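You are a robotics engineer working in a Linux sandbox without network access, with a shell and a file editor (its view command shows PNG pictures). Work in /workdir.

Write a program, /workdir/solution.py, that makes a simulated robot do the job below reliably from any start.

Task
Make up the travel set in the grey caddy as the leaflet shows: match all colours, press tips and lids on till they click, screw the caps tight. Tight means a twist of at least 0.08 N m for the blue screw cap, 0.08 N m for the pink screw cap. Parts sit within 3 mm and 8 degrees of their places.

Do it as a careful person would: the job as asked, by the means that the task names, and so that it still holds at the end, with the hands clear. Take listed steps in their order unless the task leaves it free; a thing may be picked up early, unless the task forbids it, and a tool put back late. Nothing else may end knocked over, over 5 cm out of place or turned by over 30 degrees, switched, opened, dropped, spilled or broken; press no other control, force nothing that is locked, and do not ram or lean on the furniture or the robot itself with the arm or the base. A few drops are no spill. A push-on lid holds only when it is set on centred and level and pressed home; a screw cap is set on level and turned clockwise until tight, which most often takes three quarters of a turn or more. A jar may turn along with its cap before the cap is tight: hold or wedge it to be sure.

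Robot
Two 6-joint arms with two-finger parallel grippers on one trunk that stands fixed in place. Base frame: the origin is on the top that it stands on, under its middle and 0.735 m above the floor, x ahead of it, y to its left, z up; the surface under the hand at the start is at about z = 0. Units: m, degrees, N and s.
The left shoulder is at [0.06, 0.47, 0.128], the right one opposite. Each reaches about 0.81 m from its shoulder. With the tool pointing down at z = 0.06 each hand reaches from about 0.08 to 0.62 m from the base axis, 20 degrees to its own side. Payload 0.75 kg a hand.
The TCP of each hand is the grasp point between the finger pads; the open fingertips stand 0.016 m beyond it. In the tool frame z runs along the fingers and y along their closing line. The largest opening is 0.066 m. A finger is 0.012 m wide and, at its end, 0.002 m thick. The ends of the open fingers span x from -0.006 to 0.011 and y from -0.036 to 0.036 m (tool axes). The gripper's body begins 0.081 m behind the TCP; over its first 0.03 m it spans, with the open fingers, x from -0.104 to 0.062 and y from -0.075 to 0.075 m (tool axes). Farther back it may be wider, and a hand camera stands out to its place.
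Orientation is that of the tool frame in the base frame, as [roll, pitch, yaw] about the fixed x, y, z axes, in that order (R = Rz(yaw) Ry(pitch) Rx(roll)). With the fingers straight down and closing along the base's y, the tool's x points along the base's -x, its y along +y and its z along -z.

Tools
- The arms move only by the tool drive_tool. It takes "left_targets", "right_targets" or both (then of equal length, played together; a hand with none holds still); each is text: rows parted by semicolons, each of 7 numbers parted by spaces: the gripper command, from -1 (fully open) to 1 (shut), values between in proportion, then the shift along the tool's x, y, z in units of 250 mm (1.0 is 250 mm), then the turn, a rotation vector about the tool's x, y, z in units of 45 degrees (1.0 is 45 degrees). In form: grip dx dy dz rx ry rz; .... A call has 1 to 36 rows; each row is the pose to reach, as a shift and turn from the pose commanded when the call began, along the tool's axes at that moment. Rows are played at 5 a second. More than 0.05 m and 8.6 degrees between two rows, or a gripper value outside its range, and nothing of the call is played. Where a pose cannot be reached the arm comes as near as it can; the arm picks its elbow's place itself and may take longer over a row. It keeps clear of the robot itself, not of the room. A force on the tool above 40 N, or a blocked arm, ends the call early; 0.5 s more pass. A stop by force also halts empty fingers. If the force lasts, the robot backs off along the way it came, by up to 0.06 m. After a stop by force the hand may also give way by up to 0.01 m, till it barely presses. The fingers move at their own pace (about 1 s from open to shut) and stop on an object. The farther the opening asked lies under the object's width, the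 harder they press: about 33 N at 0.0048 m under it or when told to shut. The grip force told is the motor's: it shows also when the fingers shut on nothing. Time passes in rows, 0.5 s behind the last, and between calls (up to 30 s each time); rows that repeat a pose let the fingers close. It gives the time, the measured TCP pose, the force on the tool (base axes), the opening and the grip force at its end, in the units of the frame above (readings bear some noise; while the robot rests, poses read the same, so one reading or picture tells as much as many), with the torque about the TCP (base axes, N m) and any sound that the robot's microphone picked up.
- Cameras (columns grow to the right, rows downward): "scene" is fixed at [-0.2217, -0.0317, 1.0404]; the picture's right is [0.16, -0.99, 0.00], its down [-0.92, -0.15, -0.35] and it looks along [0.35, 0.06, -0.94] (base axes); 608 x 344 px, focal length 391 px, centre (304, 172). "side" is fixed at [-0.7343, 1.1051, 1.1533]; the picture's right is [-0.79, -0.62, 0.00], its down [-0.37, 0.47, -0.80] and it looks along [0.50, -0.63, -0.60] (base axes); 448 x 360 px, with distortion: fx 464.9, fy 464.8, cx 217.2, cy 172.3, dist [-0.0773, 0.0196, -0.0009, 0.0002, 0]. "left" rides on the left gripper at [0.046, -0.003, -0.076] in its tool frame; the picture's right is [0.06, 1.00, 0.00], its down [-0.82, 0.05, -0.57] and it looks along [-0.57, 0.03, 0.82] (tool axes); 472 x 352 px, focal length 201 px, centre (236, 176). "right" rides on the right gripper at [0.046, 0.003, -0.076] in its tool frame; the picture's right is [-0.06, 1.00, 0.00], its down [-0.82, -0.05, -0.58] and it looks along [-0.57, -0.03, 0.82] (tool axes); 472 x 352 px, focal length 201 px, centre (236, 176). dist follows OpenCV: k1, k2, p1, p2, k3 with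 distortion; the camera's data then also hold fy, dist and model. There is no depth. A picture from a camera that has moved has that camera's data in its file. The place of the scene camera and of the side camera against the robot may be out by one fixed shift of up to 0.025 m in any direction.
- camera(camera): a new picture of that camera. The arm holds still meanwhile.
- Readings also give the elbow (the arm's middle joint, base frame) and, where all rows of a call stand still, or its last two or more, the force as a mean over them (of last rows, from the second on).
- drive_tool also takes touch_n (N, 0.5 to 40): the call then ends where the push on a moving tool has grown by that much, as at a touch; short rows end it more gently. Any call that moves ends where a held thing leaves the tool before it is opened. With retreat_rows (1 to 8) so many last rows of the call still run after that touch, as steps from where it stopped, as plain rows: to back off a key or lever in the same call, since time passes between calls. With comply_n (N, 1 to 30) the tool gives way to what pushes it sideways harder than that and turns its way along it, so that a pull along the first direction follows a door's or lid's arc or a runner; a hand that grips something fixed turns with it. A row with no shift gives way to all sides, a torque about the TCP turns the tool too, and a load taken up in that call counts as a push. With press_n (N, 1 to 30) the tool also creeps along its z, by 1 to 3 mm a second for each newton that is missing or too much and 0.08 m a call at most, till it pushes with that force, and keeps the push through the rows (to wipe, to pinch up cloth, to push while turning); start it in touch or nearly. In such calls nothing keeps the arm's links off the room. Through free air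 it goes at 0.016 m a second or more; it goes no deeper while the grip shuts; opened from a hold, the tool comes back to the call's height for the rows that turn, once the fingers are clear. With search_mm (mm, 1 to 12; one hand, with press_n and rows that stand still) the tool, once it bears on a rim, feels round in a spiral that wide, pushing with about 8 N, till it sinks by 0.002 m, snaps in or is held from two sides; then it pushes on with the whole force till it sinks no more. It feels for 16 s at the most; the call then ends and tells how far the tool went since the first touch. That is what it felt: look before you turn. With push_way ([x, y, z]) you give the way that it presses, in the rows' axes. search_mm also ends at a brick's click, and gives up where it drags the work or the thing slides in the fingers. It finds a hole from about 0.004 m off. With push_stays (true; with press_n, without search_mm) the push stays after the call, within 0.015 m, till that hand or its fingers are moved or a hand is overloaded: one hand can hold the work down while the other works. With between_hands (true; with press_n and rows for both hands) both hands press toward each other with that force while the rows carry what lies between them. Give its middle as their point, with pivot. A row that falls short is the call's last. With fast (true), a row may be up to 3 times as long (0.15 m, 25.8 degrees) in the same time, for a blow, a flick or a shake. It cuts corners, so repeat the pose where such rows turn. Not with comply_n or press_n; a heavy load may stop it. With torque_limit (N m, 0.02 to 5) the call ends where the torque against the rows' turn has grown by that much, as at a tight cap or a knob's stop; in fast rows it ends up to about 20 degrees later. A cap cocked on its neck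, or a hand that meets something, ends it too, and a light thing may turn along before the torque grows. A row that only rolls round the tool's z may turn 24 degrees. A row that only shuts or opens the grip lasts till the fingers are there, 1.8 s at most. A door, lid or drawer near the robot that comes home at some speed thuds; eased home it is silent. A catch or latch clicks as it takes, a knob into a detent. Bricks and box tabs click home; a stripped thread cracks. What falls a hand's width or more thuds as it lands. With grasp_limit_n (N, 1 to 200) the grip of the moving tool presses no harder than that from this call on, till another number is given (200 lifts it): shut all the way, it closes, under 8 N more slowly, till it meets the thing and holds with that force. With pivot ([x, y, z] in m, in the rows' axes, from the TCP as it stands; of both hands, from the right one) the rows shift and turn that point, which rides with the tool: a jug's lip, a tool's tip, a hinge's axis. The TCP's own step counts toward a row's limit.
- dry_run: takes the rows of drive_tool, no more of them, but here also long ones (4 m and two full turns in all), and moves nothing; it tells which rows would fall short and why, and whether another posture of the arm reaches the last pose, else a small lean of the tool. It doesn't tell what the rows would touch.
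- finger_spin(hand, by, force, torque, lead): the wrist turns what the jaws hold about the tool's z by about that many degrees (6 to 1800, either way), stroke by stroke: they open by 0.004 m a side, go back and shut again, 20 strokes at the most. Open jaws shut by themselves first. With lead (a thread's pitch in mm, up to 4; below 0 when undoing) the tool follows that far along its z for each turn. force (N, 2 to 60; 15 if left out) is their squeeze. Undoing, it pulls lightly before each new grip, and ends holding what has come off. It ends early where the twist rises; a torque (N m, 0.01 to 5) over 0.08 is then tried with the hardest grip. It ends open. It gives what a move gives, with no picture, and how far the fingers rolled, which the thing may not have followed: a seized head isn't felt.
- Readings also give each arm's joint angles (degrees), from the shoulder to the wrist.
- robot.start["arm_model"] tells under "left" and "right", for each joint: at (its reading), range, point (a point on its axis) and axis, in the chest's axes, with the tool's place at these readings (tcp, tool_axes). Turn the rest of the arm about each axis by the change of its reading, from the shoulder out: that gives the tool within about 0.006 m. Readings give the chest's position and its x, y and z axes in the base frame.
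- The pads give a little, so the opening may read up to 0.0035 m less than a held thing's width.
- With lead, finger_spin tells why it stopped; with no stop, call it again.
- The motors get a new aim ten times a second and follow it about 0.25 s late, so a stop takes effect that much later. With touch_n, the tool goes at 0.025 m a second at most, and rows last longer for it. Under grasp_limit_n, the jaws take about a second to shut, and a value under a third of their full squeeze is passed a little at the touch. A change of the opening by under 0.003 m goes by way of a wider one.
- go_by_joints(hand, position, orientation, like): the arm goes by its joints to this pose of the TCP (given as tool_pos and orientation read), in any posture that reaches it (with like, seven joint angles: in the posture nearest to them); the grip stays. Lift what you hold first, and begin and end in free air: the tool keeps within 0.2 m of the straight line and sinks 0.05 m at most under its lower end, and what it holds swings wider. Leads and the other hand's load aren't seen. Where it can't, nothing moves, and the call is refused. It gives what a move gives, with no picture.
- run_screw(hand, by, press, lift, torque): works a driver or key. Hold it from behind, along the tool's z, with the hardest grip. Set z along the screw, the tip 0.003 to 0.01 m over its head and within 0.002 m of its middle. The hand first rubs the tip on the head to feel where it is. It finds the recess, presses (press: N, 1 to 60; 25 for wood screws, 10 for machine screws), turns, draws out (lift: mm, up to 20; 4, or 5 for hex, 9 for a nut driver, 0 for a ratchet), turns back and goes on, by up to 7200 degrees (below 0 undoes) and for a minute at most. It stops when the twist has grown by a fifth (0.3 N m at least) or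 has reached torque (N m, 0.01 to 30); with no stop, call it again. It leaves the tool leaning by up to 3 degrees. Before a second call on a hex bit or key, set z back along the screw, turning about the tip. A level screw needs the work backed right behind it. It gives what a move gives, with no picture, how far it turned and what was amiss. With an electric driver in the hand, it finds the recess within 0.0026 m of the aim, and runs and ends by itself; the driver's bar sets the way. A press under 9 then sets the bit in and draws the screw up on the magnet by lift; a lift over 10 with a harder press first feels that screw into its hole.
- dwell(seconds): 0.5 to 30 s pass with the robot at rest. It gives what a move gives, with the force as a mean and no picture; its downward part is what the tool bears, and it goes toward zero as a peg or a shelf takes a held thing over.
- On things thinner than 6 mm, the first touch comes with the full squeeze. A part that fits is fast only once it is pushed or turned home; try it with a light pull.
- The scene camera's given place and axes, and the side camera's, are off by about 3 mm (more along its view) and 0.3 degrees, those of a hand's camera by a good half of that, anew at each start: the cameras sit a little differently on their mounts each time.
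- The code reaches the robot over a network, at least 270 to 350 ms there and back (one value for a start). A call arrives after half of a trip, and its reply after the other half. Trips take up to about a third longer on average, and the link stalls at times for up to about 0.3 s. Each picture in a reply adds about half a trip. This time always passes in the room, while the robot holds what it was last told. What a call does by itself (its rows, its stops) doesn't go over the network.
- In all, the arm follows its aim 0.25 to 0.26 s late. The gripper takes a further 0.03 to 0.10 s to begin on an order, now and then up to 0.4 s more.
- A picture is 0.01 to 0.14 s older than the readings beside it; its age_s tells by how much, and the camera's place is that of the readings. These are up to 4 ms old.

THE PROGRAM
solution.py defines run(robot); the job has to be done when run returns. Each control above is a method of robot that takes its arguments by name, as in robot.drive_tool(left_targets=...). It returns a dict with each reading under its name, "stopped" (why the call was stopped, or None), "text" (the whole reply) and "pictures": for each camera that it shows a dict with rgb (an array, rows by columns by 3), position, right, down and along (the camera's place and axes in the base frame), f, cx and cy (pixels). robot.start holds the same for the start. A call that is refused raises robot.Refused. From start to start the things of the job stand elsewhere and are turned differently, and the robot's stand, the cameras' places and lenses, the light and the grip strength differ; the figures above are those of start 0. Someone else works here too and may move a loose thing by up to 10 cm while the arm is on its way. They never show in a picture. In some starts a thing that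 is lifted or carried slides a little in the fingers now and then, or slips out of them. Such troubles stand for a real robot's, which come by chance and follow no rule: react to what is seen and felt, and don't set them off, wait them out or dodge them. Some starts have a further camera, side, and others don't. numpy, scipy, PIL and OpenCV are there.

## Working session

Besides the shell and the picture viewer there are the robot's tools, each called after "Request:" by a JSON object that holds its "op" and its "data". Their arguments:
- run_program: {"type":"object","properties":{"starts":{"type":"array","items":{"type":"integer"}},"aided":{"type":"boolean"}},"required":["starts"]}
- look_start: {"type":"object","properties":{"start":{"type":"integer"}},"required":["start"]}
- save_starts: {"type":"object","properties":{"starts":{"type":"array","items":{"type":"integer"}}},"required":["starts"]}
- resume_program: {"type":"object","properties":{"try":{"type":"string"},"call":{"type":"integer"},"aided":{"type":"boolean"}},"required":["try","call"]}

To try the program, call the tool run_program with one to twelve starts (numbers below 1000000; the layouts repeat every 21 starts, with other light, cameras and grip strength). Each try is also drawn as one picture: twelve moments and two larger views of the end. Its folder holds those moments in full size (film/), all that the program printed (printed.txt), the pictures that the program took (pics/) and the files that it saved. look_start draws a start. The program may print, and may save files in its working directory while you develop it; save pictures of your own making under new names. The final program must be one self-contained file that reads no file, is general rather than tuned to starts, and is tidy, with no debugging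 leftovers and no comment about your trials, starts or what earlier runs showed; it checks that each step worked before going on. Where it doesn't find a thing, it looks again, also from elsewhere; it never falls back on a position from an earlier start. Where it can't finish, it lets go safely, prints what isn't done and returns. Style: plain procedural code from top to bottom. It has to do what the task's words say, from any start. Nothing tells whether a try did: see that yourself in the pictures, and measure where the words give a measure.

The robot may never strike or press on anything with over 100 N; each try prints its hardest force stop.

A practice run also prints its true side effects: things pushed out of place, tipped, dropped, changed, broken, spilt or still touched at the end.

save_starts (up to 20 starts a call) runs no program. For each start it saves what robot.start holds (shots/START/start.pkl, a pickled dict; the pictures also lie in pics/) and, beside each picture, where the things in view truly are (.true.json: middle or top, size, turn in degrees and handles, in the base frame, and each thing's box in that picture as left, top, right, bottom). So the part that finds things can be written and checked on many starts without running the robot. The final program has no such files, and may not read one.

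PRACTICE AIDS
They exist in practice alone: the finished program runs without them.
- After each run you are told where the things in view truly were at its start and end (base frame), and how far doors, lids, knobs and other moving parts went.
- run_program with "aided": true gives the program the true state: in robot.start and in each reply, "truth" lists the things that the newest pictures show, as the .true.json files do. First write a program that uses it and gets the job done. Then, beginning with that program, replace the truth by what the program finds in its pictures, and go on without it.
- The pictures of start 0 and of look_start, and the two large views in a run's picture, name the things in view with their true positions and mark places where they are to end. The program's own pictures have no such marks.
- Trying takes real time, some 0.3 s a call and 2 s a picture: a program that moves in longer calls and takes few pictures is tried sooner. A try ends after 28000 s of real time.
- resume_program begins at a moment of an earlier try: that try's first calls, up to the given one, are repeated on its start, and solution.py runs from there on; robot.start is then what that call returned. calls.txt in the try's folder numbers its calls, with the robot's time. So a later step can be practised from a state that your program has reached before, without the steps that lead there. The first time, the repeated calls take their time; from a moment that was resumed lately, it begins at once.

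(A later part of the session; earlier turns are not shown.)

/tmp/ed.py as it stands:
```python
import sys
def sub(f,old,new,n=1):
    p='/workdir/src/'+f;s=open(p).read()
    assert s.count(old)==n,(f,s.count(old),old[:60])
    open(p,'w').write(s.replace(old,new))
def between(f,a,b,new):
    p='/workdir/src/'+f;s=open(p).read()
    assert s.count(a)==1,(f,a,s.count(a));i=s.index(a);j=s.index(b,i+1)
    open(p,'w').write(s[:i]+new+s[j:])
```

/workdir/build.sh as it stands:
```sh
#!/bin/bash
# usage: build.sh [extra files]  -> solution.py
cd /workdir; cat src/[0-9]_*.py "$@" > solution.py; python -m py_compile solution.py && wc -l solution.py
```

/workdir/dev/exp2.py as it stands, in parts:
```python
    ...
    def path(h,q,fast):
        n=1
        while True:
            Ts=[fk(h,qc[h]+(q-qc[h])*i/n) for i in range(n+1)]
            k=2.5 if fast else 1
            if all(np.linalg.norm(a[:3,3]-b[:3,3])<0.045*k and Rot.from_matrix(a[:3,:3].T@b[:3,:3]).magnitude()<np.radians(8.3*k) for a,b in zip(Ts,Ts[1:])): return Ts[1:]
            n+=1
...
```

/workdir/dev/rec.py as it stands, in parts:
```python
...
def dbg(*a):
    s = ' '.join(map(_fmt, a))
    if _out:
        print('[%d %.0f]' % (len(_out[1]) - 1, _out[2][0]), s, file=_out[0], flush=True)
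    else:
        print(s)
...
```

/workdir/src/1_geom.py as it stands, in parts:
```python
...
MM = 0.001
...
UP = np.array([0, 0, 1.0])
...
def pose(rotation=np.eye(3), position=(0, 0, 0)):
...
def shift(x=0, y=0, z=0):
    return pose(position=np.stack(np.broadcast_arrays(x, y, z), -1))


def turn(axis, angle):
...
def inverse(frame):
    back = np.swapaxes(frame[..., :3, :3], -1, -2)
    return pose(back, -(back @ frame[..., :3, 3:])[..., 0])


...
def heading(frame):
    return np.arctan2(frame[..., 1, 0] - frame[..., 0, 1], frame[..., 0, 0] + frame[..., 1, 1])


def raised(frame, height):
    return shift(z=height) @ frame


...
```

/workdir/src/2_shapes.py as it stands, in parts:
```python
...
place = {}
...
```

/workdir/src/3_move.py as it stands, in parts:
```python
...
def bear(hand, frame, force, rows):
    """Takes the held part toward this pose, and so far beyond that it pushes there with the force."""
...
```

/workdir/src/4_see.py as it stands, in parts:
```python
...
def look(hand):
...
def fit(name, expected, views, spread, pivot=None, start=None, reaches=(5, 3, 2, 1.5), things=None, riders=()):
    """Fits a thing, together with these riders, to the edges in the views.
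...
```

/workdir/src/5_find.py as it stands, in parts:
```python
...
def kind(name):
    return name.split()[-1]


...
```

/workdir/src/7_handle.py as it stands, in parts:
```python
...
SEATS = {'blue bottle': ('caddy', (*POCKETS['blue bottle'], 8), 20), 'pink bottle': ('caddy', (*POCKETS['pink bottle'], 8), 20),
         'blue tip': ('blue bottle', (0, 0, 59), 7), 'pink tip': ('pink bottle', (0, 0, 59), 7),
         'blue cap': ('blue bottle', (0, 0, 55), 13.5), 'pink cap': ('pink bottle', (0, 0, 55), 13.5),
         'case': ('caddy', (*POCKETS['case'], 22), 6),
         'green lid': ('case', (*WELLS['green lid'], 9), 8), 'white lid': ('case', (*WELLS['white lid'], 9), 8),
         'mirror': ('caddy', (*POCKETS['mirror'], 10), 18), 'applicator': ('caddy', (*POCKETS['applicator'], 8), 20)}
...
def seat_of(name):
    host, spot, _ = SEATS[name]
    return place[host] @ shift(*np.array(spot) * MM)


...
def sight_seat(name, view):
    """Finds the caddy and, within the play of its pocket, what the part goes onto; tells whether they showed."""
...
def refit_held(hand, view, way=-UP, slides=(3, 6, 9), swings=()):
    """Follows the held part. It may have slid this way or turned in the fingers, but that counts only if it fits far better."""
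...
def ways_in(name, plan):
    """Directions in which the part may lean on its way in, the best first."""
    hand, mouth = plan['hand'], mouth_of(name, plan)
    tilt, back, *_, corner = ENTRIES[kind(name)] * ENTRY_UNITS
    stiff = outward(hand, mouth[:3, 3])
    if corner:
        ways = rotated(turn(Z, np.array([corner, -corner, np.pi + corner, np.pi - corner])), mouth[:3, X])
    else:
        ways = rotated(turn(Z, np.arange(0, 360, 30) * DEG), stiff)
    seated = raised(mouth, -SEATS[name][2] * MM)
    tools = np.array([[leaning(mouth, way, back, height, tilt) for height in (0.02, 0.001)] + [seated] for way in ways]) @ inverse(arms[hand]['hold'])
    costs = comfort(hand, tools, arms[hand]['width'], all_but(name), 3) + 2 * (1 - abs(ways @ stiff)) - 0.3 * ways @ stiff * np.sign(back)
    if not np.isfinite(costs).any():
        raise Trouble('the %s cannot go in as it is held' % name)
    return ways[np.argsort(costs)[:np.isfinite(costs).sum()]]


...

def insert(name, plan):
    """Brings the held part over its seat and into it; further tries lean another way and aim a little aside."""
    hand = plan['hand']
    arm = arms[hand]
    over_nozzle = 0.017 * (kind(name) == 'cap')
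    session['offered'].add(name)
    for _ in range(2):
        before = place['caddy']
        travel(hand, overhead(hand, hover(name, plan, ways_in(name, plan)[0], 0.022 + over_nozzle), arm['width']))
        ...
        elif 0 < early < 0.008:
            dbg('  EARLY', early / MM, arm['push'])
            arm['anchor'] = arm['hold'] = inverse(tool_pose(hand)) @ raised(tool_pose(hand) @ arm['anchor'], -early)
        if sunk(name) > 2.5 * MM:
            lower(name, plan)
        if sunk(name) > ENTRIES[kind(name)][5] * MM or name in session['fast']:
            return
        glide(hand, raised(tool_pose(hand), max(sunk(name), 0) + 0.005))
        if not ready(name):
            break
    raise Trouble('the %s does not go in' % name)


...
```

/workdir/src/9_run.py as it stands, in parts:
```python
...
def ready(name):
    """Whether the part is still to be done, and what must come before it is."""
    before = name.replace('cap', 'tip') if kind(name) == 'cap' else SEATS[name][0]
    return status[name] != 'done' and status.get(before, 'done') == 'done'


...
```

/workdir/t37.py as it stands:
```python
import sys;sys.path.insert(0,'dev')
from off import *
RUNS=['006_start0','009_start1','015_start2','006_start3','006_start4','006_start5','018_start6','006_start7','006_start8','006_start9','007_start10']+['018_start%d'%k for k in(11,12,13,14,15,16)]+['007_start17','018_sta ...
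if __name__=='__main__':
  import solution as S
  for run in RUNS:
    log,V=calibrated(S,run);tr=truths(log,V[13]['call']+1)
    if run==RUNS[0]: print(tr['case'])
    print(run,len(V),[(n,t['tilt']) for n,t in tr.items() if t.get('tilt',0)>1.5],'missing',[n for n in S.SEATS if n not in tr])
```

```bash
cd /workdir && export OMP_NUM_THREADS=1 && python - <<'E'
import sys;sys.path.insert(0,'/tmp')
from ed import *
sub('7_handle.py',"- 0.3 * ways @ stiff * np.sign(back)","- 0.3 * ways @ stiff * (-1 if kind(name) == 'lid' else 1)")
sub('7_handle.py','''def insert(name, plan):''','''def bottle_hangs_on(name, view):
    """Whether the cap has caught the thread after all, so that its bottle has come up with it."""
    bottle = SEATS[name][0]
    refit_held(view['hand'], view)
    sight_seat(name, view)
    hanging = place[name] @ shift(z=-(SEATS[name][1][Z] + 5) * MM)
    hanging = hanging @ turn(Z, heading(inverse(hanging) @ place[bottle]))
    stands = fit(bottle, place[bottle], [view], (0.4, 0.4, 0.2, 1, 1, 1), reaches=(4, 3, 2, 1.5))
    hangs = fit(bottle, hanging, [view], (0.4, 0.4, 0.7, 1.5, 1.5, 1.5), pose(position=place[name][:3, 3]), reaches=(4, 3, 2, 1.5))
    dbg('  hangs', hangs['share'], hangs['count'], 'stands', stands['share'], stands['count'])
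    return hangs['share'] > 0.8 and hangs['count'] > 1.4 * stands['count'] + 4


def insert(name, plan):''')
sub('7_handle.py','''        if not ready(name):
            break
    raise Trouble''','''        if over_nozzle and bottle_hangs_on(name, look(hand)):
            return bear(hand, raised(seat_of(name), 0.005) @ turn(Z, plan['turn']), -2 * UP, 5)
        if not ready(name):
            break
    raise Trouble''')
E
./build.sh dev/rec.py dev/aid.py; grep "TROUBLE\|SLID\|EARLY\|MOVED\|pop\|thud\|crack\|REFUSED\|stop=" runs/022_start{1,8,9,11,12}/dbg.txt | cut -c10-200
```

```text
2332 solution.py
start1/dbg.txt:[118 181] TROUBLE blue tip the blue tip is not where it was
start1/dbg.txt:[448 668] TROUBLE white lid the white lid cannot go in as it is held
start1/dbg.txt:[474 701]   SLID 0.80 43.09 [-0.0 1.1 -4.9 0.1 0.0 0.0]
start8/dbg.txt:[113 177] TROUBLE blue tip the blue tip is not where it was
start8/dbg.txt:[511 803] TROUBLE mirror the mirror does not go in
start12/dbg.txt:[106 165] PLAN blue tip cost=6.43 hand=left slant=-1.88 spin=3.14 opening=0.03 release=0.02 turn=0.00 stop=[308.4 320.0 9.4 104.0] (0 17 2 11) from [241.5 177.6 6.2] 104.05
start12/dbg.txt:[118 185] TROUBLE blue tip the left arm was stopped: stopped in row 6 (left hand): the held thing left the tool; the commanded pose is now the measured one
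start12/dbg.txt:[365 559] TROUBLE case the case is not where it was
start12/dbg.txt:[456 697]    > drive_tool heard: pop
```

```bash
cd /workdir && awk -F'[][ ]' '$2>=434 && $2<=476' runs/022_start1/dbg.txt | grep -v "trim" | cut -c1-190; echo; awk -F'[][ ]' '$2>=451 && $2<=490' runs/022_start12/dbg.txt | grep -v "trim" | cut -c1-190
```

```text
[434 647]   caddy False 0.82 359.26 [0.2 -0.0 0.4 -0.2 0.0 -0.1]
[434 647]   host case 0.84 154.50 [0.3 -0.2 -0.0 -0.1 0.4 -0.0]
[434 647]   in seat green lid 0.83 44.72 free 36.93 [0.2 -0.2 -0.4 -4.4 -4.3 -0.6] [0.1 -0.3 -0.8 0.0 -0.1 -0.0]
[434 647]   TRUTH green lid done in caddy [-10.6 -25.2] (0.03 0.04) yaw 147.00 tilt 0
[434 647] ==  white lid loose
[434 647] PLAN white lid cost=4.77 hand=right slant=-0.42 spin=0.79 opening=0.05 release=0.04 turn=5.24 (0 6.50 4 29) from [-4.6 -349.6 6.4] 0.09
[436 654]   review white lid 1.00 48.00 [-0.0 0.3 -0.2]
[438 655]   loose white lid 0.91 43.50 [0.1 -0.1 -0.4 0.1 -0.1 -0.0] tilt 0.00
[440 658]   loose white lid 0.86 82.50 [-0.0 0.0 0.3 0.0 0.0 -0.0] tilt 0.01
[445 663]   loose white lid 0.83 146.17 [0.0 -2.2 0.0 -11.7 -0.7 0.0] tilt 11.68
[446 665]   gripped 27.80
[446 665]   hold [3.1 0.0 2.5 0.1 11.7 -0.4]
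[447 665]   held white lid 0.69 44.18 [0.1 0.1 0.0 0.0 -0.1 0.0]
[448 668] TROUBLE white lid the white lid cannot go in as it is held
[451 671]   held white lid 0.59 37.46 [-0.6 0.3 0.0 -0.0 0.1 -0.0]
[454 676]   down [0.3 0.4 2.5 -0.2 -0.2 0.3] 1.50
[455 677]   down [0.3 0.6 -0.3 -0.2 -0.2 0.2] 5.40
[459 681]   review white lid 0.86 56.93 [0.3 1.2 -0.1]
[459 681] ==  white lid loose
[459 681] PLAN white lid cost=7.64 hand=right slant=-0.21 spin=0.00 opening=0.05 release=0.04 turn=3.93 (0 6.50 4 29) from [-4.3 -349.2 5.8] 11.32
[461 684]   review white lid 0.98 59.71 [0.3 -0.3 -0.5]
[463 686]   loose white lid 0.85 49.55 [0.1 -0.2 0.7 -1.1 -0.6 0.1] tilt 12.19
[465 687]   loose white lid 0.74 88.02 [0.0 -0.4 1.5 -1.9 -0.5 0.0] tilt 14.14
[469 692]   loose white lid 0.76 140.20 [-1.0 0.7 0.5 4.9 4.5 -1.0] tilt 9.46
[470 694]   gripped 28.10
[470 694]   hold [-1.0 0.0 -1.2 -0.0 -5.3 0.1]
[471 694]   held white lid 0.55 27.39 [0.4 0.1 -0.0 -0.0 -0.0 -0.0]
[474 701]   held white lid 0.41 19.50 [0.7 0.5 0.1 0.0 -0.0 0.0]
[474 701]   SLID 0.80 43.09 [-0.0 1.1 -4.9 0.1 0.0 0.0]
[474 701]   caddy False 0.78 226.69 [-0.1 -0.1 -0.2 -0.1 -0.2 0.0]
[474 701]   host case 0.93 81.99 [0.2 -0.1 -0.0 -0.2 0.1 0.1]
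[474 701]   way [-0.1 -1.0 0.0] [0.1 1.0 -0.0]

[451 689]   sink [0.2 0.0 -5.0 0.0 -0.0 -0.4] 1.50
[452 690]   press 7.00 [-0.7 -1.2 -7.4 -0.4 -0.1 0.0] 5.70
[453 692]   press 12.00 [-0.6 -1.1 -7.6 -0.4 -0.1 -0.0] 15.70
[454 694]   press 18.00 [-0.6 -1.2 -7.6 -0.4 -0.1 -0.0] 19.10
[455 696]    > drive_tool heard: snap
[455 696]   press 22.30 [-0.6 -1.3 -7.8 -0.4 0.1 0.2] 23.70
[456 697]    > drive_tool heard: pop
[459 700]   caddy False 0.88 176.49 [0.4 0.1 0.4 -0.0 0.4 0.3]
[459 700]   host case 0.94 45.00 [0.3 -0.0 0.0 -0.0 0.2 0.1]
[459 700]   in seat white lid 0.98 79.45 free 76.45 [-0.0 -0.2 0.3 0.2 -0.4 0.6] [0.2 -0.8 1.5 1.4 -0.5 0.0]
[459 700]   TRUTH white lid started in caddy [-46.0 -26.0] (0.03 0.04) yaw -15.00 tilt 0
[459 700] ==  white lid started
[462 709]   caddy False 0.86 199.20 [0.2 1.6 -0.7 0.2 0.1 0.1]
[464 711]   caddy False 0.89 262.21 [0.4 -0.1 -0.5 0.3 0.2 0.1]
[464 711]   host case 0.96 71.84 [0.3 -0.4 -0.0 -0.2 0.1 0.1]
[464 711]   in seat white lid 0.91 43.50 free 54.99 [0.3 0.1 0.2 1.6 -4.4 -1.1] [-0.1 -0.2 -1.0 0.1 -0.2 -0.0]
[466 713]   caddy False 0.90 260.71 [0.0 0.0 -0.5 0.3 0.1 -0.0]
[466 713]   host case 0.96 71.84 [0.3 -0.4 -0.0 -0.2 0.1 0.1]
[466 713]   in seat white lid 0.91 43.50 free 54.98 [0.3 0.1 0.2 1.6 -4.3 -1.1] [-0.1 -0.2 -1.0 0.1 -0.1 -0.0]
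[466 713]   caddy False 0.86 235.21 [0.2 -0.3 -0.6 0.1 -0.1 0.1]
[466 713]   host case 0.95 61.50 [0.3 -0.4 -0.0 -0.1 0.1 0.1]
[466 713]   in seat white lid 0.73 44.76 free 51.95 [0.9 -0.6 -0.9 -6.7 -8.2 -0.5] [-0.2 -0.5 0.1 -0.8 -0.1 0.0]
[471 718]   caddy False 0.90 260.71 [-0.2 0.3 -0.5 0.3 0.1 -0.1]
[471 718]   host case 0.96 71.84 [0.3 -0.4 -0.0 -0.2 0.1 0.1]
[471 718]   in seat white lid 0.91 43.50 free 54.98 [0.3 0.1 0.2 1.6 -4.3 -1.1] [-0.1 -0.2 -1.0 0.1 -0.1 -0.0]
[471 718]   caddy False 0.85 233.71 [0.2 -0.3 -0.6 0.1 -0.1 0.1]
[471 718]   host case 0.95 61.50 [0.3 -0.4 -0.0 -0.1 0.1 0.1]
[471 718]   in seat white lid 0.73 44.76 free 51.95 [0.9 -0.6 -0.9 -6.7 -8.2 -0.5] [-0.2 -0.5 0.1 -0.8 -0.1 0.0]
[471 718]   caddy False 0.85 214.00 [0.4 0.2 -0.2 0.1 -0.3 0.1]
[471 718]   host case 0.95 52.50 [0.3 -0.3 -0.0 0.1 0.0 -0.2]
[471 718]   in seat white lid 0.87 59.63 free 48.05 [-0.4 -0.7 -1.1 -5.9 2.0 0.8] [0.2 -0.2 1.1 -0.3 0.5 -0.0]
[472 721]   gripped 27.80
[472 721]   hold [0.8 -0.0 0.1 -0.0 0.3 0.2]
[473 722]   press 7.00 [-1.1 0.2 -7.7 -0.2 0.8 0.7] 2.20
[474 724]    > drive_tool heard: snap
[474 724]   press 12.00 [-0.8 0.2 -8.9 -0.5 1.6 1.4] 10.10
[478 728]   caddy False 0.86 234.48 [-0.6 -0.1 -0.6 0.0 -0.4 -0.1]
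[478 728]   host case 0.89 58.22 [-0.1 -0.4 0.0 -0.0 0.0 -0.1]
[478 728]   in seat white lid 0.84 55.47 free 56.87 [-0.2 -0.7 -1.2 -5.2 0.5 0.3] [0.1 0.1 -0.1 0.0 -0.1 -0.0]
[478 728]   TRUTH white lid done in caddy [-46.0 -27.0] (0.03 0.04) yaw -14.00 tilt 0
[478 728] CHECKPOINT green lid call 478
[478 728] ==  mirror loose
[478 728] PLAN mirror cost=0.01 hand=right slant=0.00 spin=3.14 opening=0.02 release=0.01 turn=0.00 (0 33 7 4) from [209.7 -246.7 35.8] 0.79
[481 736]   review mirror 0.90 54.29 [-1.1 -0.0 -0.0]
[487 742]   loose mirror 0.95 112.37 [-0.4 -0.1 0.8 0.8 0.1 -0.2] tilt 0.04
[489 744]   loose mirror 0.89 159.43 [0.2 0.0 0.0 0.0 -0.2 -0.1] tilt 0.23
```

```bash
cd /workdir && for s in "1 108 124" "8 103 122" "12 106 140" "12 357 372"; do set -- $s; awk -F'[][ ]' -v a=$2 -v b=$3 '$2>=a && $2<=b' runs/022_start$1/dbg.txt | grep -v "trim\|TRUTH\|caddy F\|host\|in seat" | cut -c1-190; echo; done
```

```text
[108 165]   sink [1.5 0.5 -9.1 0.8 0.4 -0.4] -0.30
[109 167]   lower [1.4 -0.6 -15.9 0.4 -0.3 -0.3] 2.10
[110 168]   lower [1.2 -0.7 -20.8 0.2 -0.0 -0.1] 7.20
[114 172] CHECKPOINT blue bottle call 114
[114 172] ==  blue tip loose
[114 172] PLAN blue tip cost=0.03 hand=left slant=0.00 spin=0.00 opening=0.03 release=0.02 turn=1.31 (0 15.50 3 11) from [169.9 222.4 20.6] 0.02
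[116 179]   review blue tip 0.87 32.74 [-0.0 -0.3 -0.4]
[116 179]   review blue cap 1.00 45.01 [0.4 -0.5 -0.6]
[116 179]   review pink cap 0.92 50.48 [0.1 -0.9 1.6]
[116 179]   review applicator 0.93 51.23 [0.3 -0.3 -0.3]
[118 181]   loose blue tip 0.00 0.00 [-0.0 0.0 -0.2 0.0 0.2 0.0] tilt 0.00
[118 181] TROUBLE blue tip the blue tip is not where it was
[119 183] ==  pink tip loose
[119 183] PLAN pink tip cost=0.60 hand=left slant=-0.21 spin=1.05 opening=0.03 release=0.02 turn=-0.79 (0 15.50 3 11) from [52.1 332.3 13.2] 0.04
[121 187]   review pink tip 0.80 25.30 [0.8 -0.5 -0.3]
[123 189]   loose pink tip 0.77 33.93 [-0.1 0.3 -1.0 -0.0 0.0 0.0] tilt 0.00

[103 159]   lower [-0.2 0.1 -15.1 0.1 -0.1 -0.3] 1.20
[104 161]   lower [-0.2 0.1 -20.4 -0.1 0.0 -0.2] 8.20
[108 165] CHECKPOINT blue bottle call 108
[108 165] ==  blue tip loose
[108 165] PLAN blue tip cost=0.03 hand=right slant=0.00 spin=0.00 opening=0.03 release=0.02 turn=2.09 (0 15.50 3 11) from [9.3 -124.2 12.2] 0.01
[111 175]   review blue tip 0.85 32.10 [0.5 -0.1 -0.7]
[111 175]   review white lid 1.00 40.69 [-0.4 -0.3 -0.1]
[113 177]   loose blue tip 0.00 0.00 [0.0 0.0 0.5 0.1 -0.1 0.0] tilt 0.00
[113 177] TROUBLE blue tip the blue tip is not where it was
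[114 179] ==  pink tip loose
[114 179] PLAN pink tip cost=0.03 hand=left slant=0.00 spin=0.00 opening=0.03 release=0.02 turn=3.40 (0 15.50 3 11) from [193.4 85.6 21.1] 0.04
[117 190]   review pink tip 0.86 34.18 [0.2 0.2 -0.3]
[117 190]   review applicator 0.90 64.96 [-0.2 0.1 0.6]
[119 192]   loose pink tip 0.83 42.51 [0.8 0.1 1.4 -0.0 0.2 -0.0] tilt 0.03
[121 194]   loose pink tip 0.83 87.11 [0.3 -0.1 0.4 -0.0 -0.0 0.0] tilt 0.05

[106 165] CHECKPOINT blue bottle call 106
[106 165] ==  blue tip loose
[106 165] PLAN blue tip cost=6.43 hand=left slant=-1.88 spin=3.14 opening=0.03 release=0.02 turn=0.00 stop=[308.4 320.0 9.4 104.0] (0 17 2 11) from [241.5 177.6 6.2] 104.05
[108 172]   review blue tip 0.89 44.07 [0.6 0.2 0.3]
[108 172]   review pink cap 0.00 0.00 [0.0 0.0 0.0]
[108 172]   review applicator 0.92 43.36 [-0.2 0.6 -0.3]
[110 175]   loose blue tip 0.95 49.72 [0.4 -0.2 1.1 0.0 -0.1 0.1] tilt 103.97
[112 177]   loose blue tip 0.92 99.93 [0.0 -0.1 -0.4 0.0 0.0 0.1] tilt 103.98
[114 179]   loose blue tip 0.89 151.50 [-0.0 0.1 -0.2 -0.0 -0.0 -0.0] tilt 103.96
[115 181]   gripped 11.00
[115 181]   hold [-0.7 -0.0 -0.5 0.0 0.1 0.0]
[116 181]   held blue tip 0.56 34.16 [0.3 -0.0 0.0 -0.0 0.0 0.1]
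[118 185]    > drive_tool stopped in row 6 (left hand): the held thing left the tool; the commanded pose is now the measured one
[118 185] TROUBLE blue tip the left arm was stopped: stopped in row 6 (left hand): the held thing left the tool; the commanded pose is now the measured one
[119 187] ==  pink tip loose
[119 187] PLAN pink tip cost=0.03 hand=right slant=0.00 spin=0.00 opening=0.03 release=0.02 turn=1.31 (0 15.50 3 11) from [249.5 -62.4 13.2] 0.06
[124 198]   review pink tip 0.78 28.63 [-0.6 0.3 -0.8]
[126 200]   loose pink tip 0.79 38.55 [-0.0 -0.2 -0.5 0.0 0.1 0.0] tilt 0.01
[128 202]   loose pink tip 0.73 75.40 [0.2 -0.1 1.1 -0.0 -0.0 -0.0] tilt 0.03
[130 204]   loose pink tip 0.76 123.44 [0.1 -0.0 0.1 -0.0 0.0 -0.0] tilt 0.05
[131 206]   gripped 9.20
[131 206]   hold [0.5 -0.0 -1.0 0.0 0.2 0.0]
[132 206]   held pink tip 0.47 20.81 [0.4 0.1 0.0 0.0 0.0 0.0]
[135 212]   held pink tip 0.62 28.98 [0.3 -0.1 0.0 0.0 -0.0 -0.0]
[135 212]   way [0.3 1.0 0.0] [0.3 1.0 -0.0]
[137 214]   held pink tip 0.48 22.48 [0.3 0.0 0.0 -0.0 -0.0 0.0]
[138 216]   hover [-1.9 -0.3 3.2 0.0 13.1 -0.1]
[139 218]   dip [-1.3 -0.4 -0.4 0.0 13.1 -0.1] 1.20
[140 219]   dip [-1.0 -0.4 -2.3 0.0 13.1 -0.1] 1.60

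[360 548]   tight True -0.00
[360 548] CHECKPOINT blue cap call 360
[360 548] ==  case loose
[360 548] PLAN case cost=1.17 hand=right slant=0.21 spin=0.79 opening=0.04 release=0.03 turn=0.00 (18 14 2.50 24) from [42.2 -146.5 13.6] 16.87
[363 557]   review case 0.94 238.79 [0.2 0.0 -1.3]
[365 559]   loose case 0.06 16.50 [2.1 0.5 1.0 -0.1 -4.2 2.7] tilt 17.72
[365 559] TROUBLE case the case is not where it was
[366 561] ==  case lost
[369 564]   hunt case [42.4 -146.5 12.4] ([-28.8 -81.5 9.1] 0.93 0.95 215.37 1)
[372 569]   hunt case [-28.8 -81.5 9.1] ([-28.7 -81.8 9.7] 0.89 0.92 357.47 2)
[372 569] ==  case loose
[372 569] PLAN case cost=0.58 hand=right slant=-0.21 spin=3.93 opening=0.04 release=0.03 turn=0.00 (-18 14 2.50 24) from [-28.7 -81.8 9.7] 0.03
```

```bash
cd /workdir; tail -qn1 runs/022_start*/dbg.txt; ls -l --time-style=full-iso runs/022_start*/log.pkl runs/022_start1/solution.py | cut -c30-120; export OMP_NUM_THREADS=1; python mock.py 2 2>&1 | tail -3
```

```text
[565 830] real 1073 cpu 57
[542 806] real 1027 cpu 47
[546 827] real 1056 cpu 60
[1218 2204] real 2471 cpu 324
[620 964] real 1273 cpu 78
[517 785] real 994 cpu 50
201 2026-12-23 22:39:28.134556867 +0000 runs/022_start1/log.pkl
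487 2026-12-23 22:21:34.337109254 +0000 runs/022_start1/solution.py
737 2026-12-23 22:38:41.362554894 +0000 runs/022_start11/log.pkl
734 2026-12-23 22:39:28.986556903 +0000 runs/022_start12/log.pkl
696 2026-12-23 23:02:45.458615803 +0000 runs/022_start13/log.pkl
385 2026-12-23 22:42:47.702565284 +0000 runs/022_start8/log.pkl
685 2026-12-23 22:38:28.018554331 +0000 runs/022_start9/log.pkl
                         ~~~~^^^^^^^
KeyError: 'rgb'
2 sim 541 s, 293 calls, 89 looks, cpu 19 ['mirror', 'applicator'] [] [('left', np.int64(13)), ('left', np.int64(13))]
```

```bash
cd /workdir && grep -n "refit_held\|def fit\|S\.fit\|S\.ring\|S\.wrong" mock.py | head; sed -n 1,60p mock.py | cut -c1-220
```

```text
44:real_fit=S.fit
63:    S.ring_tones=lambda v,f,r,t:(np.zeros((len(r),3)),0);S.look=fake_look;S.fit=fake_fit;S.evidence=lambda *a:0;S.coverage=lambda n,f,*a:(-length(f[...,:3,3]-place[n][:3,3]),np.ones(f.shape[:-2]));S.shut_on=shut
"Runs the job logic on a perfect stand-in robot with stubbed vision."
from t37 import *
import solution as S
from solution import *
import os,traceback
VERB=os.environ.get('V')
lines=[]
S.dbg=(lambda *a:print(*a)) if VERB else (lambda *a: lines.append(a) if a and a[0] in('TROUBLE','PLAN','SCREW','  while putting back:') else 0)
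class Fake:
    class Refused(Exception): pass
    def __init__(s): s.q={h:arms[h]['q'].copy() for h in HANDS};s.cmd={h:forward(h,resting_aim(h,s.q[h],0)) for h in HANDS};s.w={h:OPEN for h in HANDS};s.t=0;s.obj=0;s.text='';s.turned=0;s.twist=0.05;s.calls=0
    def reply(s):
        r={'stopped':None,'text':s.text};s.text='';s.calls+=1
        for h in HANDS:
            T=forward(h,s.q[h]);r.update({h+'_tool_pos':T[:3,3],h+'_orientation':Rotation.from_matrix(T[:3,:3]).as_euler('xyz',degrees=True),h+'_joint angles':np.insert(s.q[h]/DEG,2,0),h+'_grip_width':s.w[h],h+'_ft_force
        return r
    def settle(s,h):
        a=backward(h,s.cmd[h]);q=a.copy();b=arms[h]['bias'];arms[h]['bias']=np.zeros(6)
        for _ in range(3): q=q+a-resting_aim(h,q,0)
        arms[h]['bias']=b;old=s.q[h];q=q-np.clip(q-old,-FRICTION_BAND,FRICTION_BAND)
        n=arms[h]['part']
        if n and status[n]!='done':
            T=tool_pose(h,q)@arms[h]['hold']
            if SEATS[n][0] in place and length((T-seat_of(n))[:2,3])<0.012:
                floor=seat_of(n)[2,3]+(max(0,6.5*MM*(1-s.turned/720)) if kind(n)=='cap' else 0)
                if T[2,3]<floor:
                    if kind(n) in('tip','lid') and floor-T[2,3]>0.004: s.text='heard: snap'
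                    q=joints_for(h,raised(T,floor-T[2,3])@inverse(arms[h]['hold']))
                if kind(n)=='cap': s.turned+=abs(q[5]-old[5])/DEG*(status[n]=='started');s.twist=0.2 if s.turned>720 else 0.05
            if kind(n)!='cap' or status[n]=='loose': s.turned=0;s.twist=0.05
        s.q[h]=q
    def go_by_joints(s,hand,position,like,orientation):
        s.cmd[hand]=pose(Rotation.from_euler('xyz',orientation,degrees=True).as_matrix(),position);s.settle(hand);s.t+=2;return s.reply()
    def drive_tool(s,fast=False,**k):
        (key,text),=k.items();h=key.split('_')[0];rows=np.array([r.split() for r in text.split(';')],float);assert 1<=len(rows)<=36 and np.isfinite(rows).all()
        Ts=pose(Rotation.from_rotvec(rows[:,4:]*45,degrees=True).as_matrix(),rows[:,1:4]*0.25);last=pose()
        for T in Ts:
            o=offset(T,last);last=T
            if length(o[:3])>0.05*(3 if fast else 1) or length(o[3:])>8.6*DEG*(3 if fast else 1): raise s.Refused('step')
        s.cmd[h]=s.cmd[h]@Ts[-1];o=(1-rows[-1,0])/2*OPEN;s.w[h]=o if o>1e-4 else s.obj;s.settle(h);s.t+=0.85+0.2*len(rows);return s.reply()
def fake_look(hand):
    session['robot'].t+=0.5;session['looks']=session.get('looks',0)+1
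    return {'hand':hand,'tool':tool_pose(hand),'camera':tool_pose(hand)@arms[hand]['mount']}
real_fit=S.fit
def fake_fit(name,expected,views,*a,**k): return {'pose':expected,'share':0.9,'count':50.,'total':55.,'move':np.zeros(6)}
real_shut=S.shut_on
def shut(name,plan): session['robot'].obj=(plan['pinch'][3]-1.3)*MM;real_shut(name,plan)
real_plan=S.plan_path
def pp(hand,start,goal,opening):
    r=real_plan(hand,start,goal,opening)
    if r is None and os.environ.get('WHY'):
        pickle.dump((place,arms,hand,start,goal,opening),open('/tmp/why_%d.pkl'%k,'wb')) if not os.path.exists('/tmp/why_%d.pkl'%k) else 0
        load,things=load_of(hand),all_but(arms[hand]['part'])
        print('WHY',[f.name+':%d'%f.lineno for f in traceback.extract_stack()[-5:-1]],'start',tool_pose(hand,start)[:3,3]*1000,'goal',tool_pose(hand,goal)[:3,3]*1000,goal/DEG,'open',opening)
        for nm,q in(('start',start),('goal',goal)):
            print('  ',nm,{n:round(1000*clearance(hand,q,opening,{n:f},load)[0],1) for n,f in things.items() if clearance(hand,q,opening,{n:f},load)[0]<0.015},'self',1000*self_clearance(hand,q,opening,arms[other_hand(han
    return r
S.plan_path=pp
real={n:getattr(S,n) for n in('look','fit','evidence','coverage','shut_on','ring_tones')}
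for k in map(int,sys.argv[1:]):
```

```bash
cd /workdir && export OMP_NUM_THREADS=1 && sed -i 's/S.look=fake_look;/S.mirror_by_corners=lambda v,e,t:e;S.look=fake_look;/' mock.py && python mock.py 2 2>&1 | tail -3
```

```text
2 sim 622 s, 339 calls, 102 looks, cpu 19 [] [] [('left', np.int64(13)), ('left', np.int64(13))]
```

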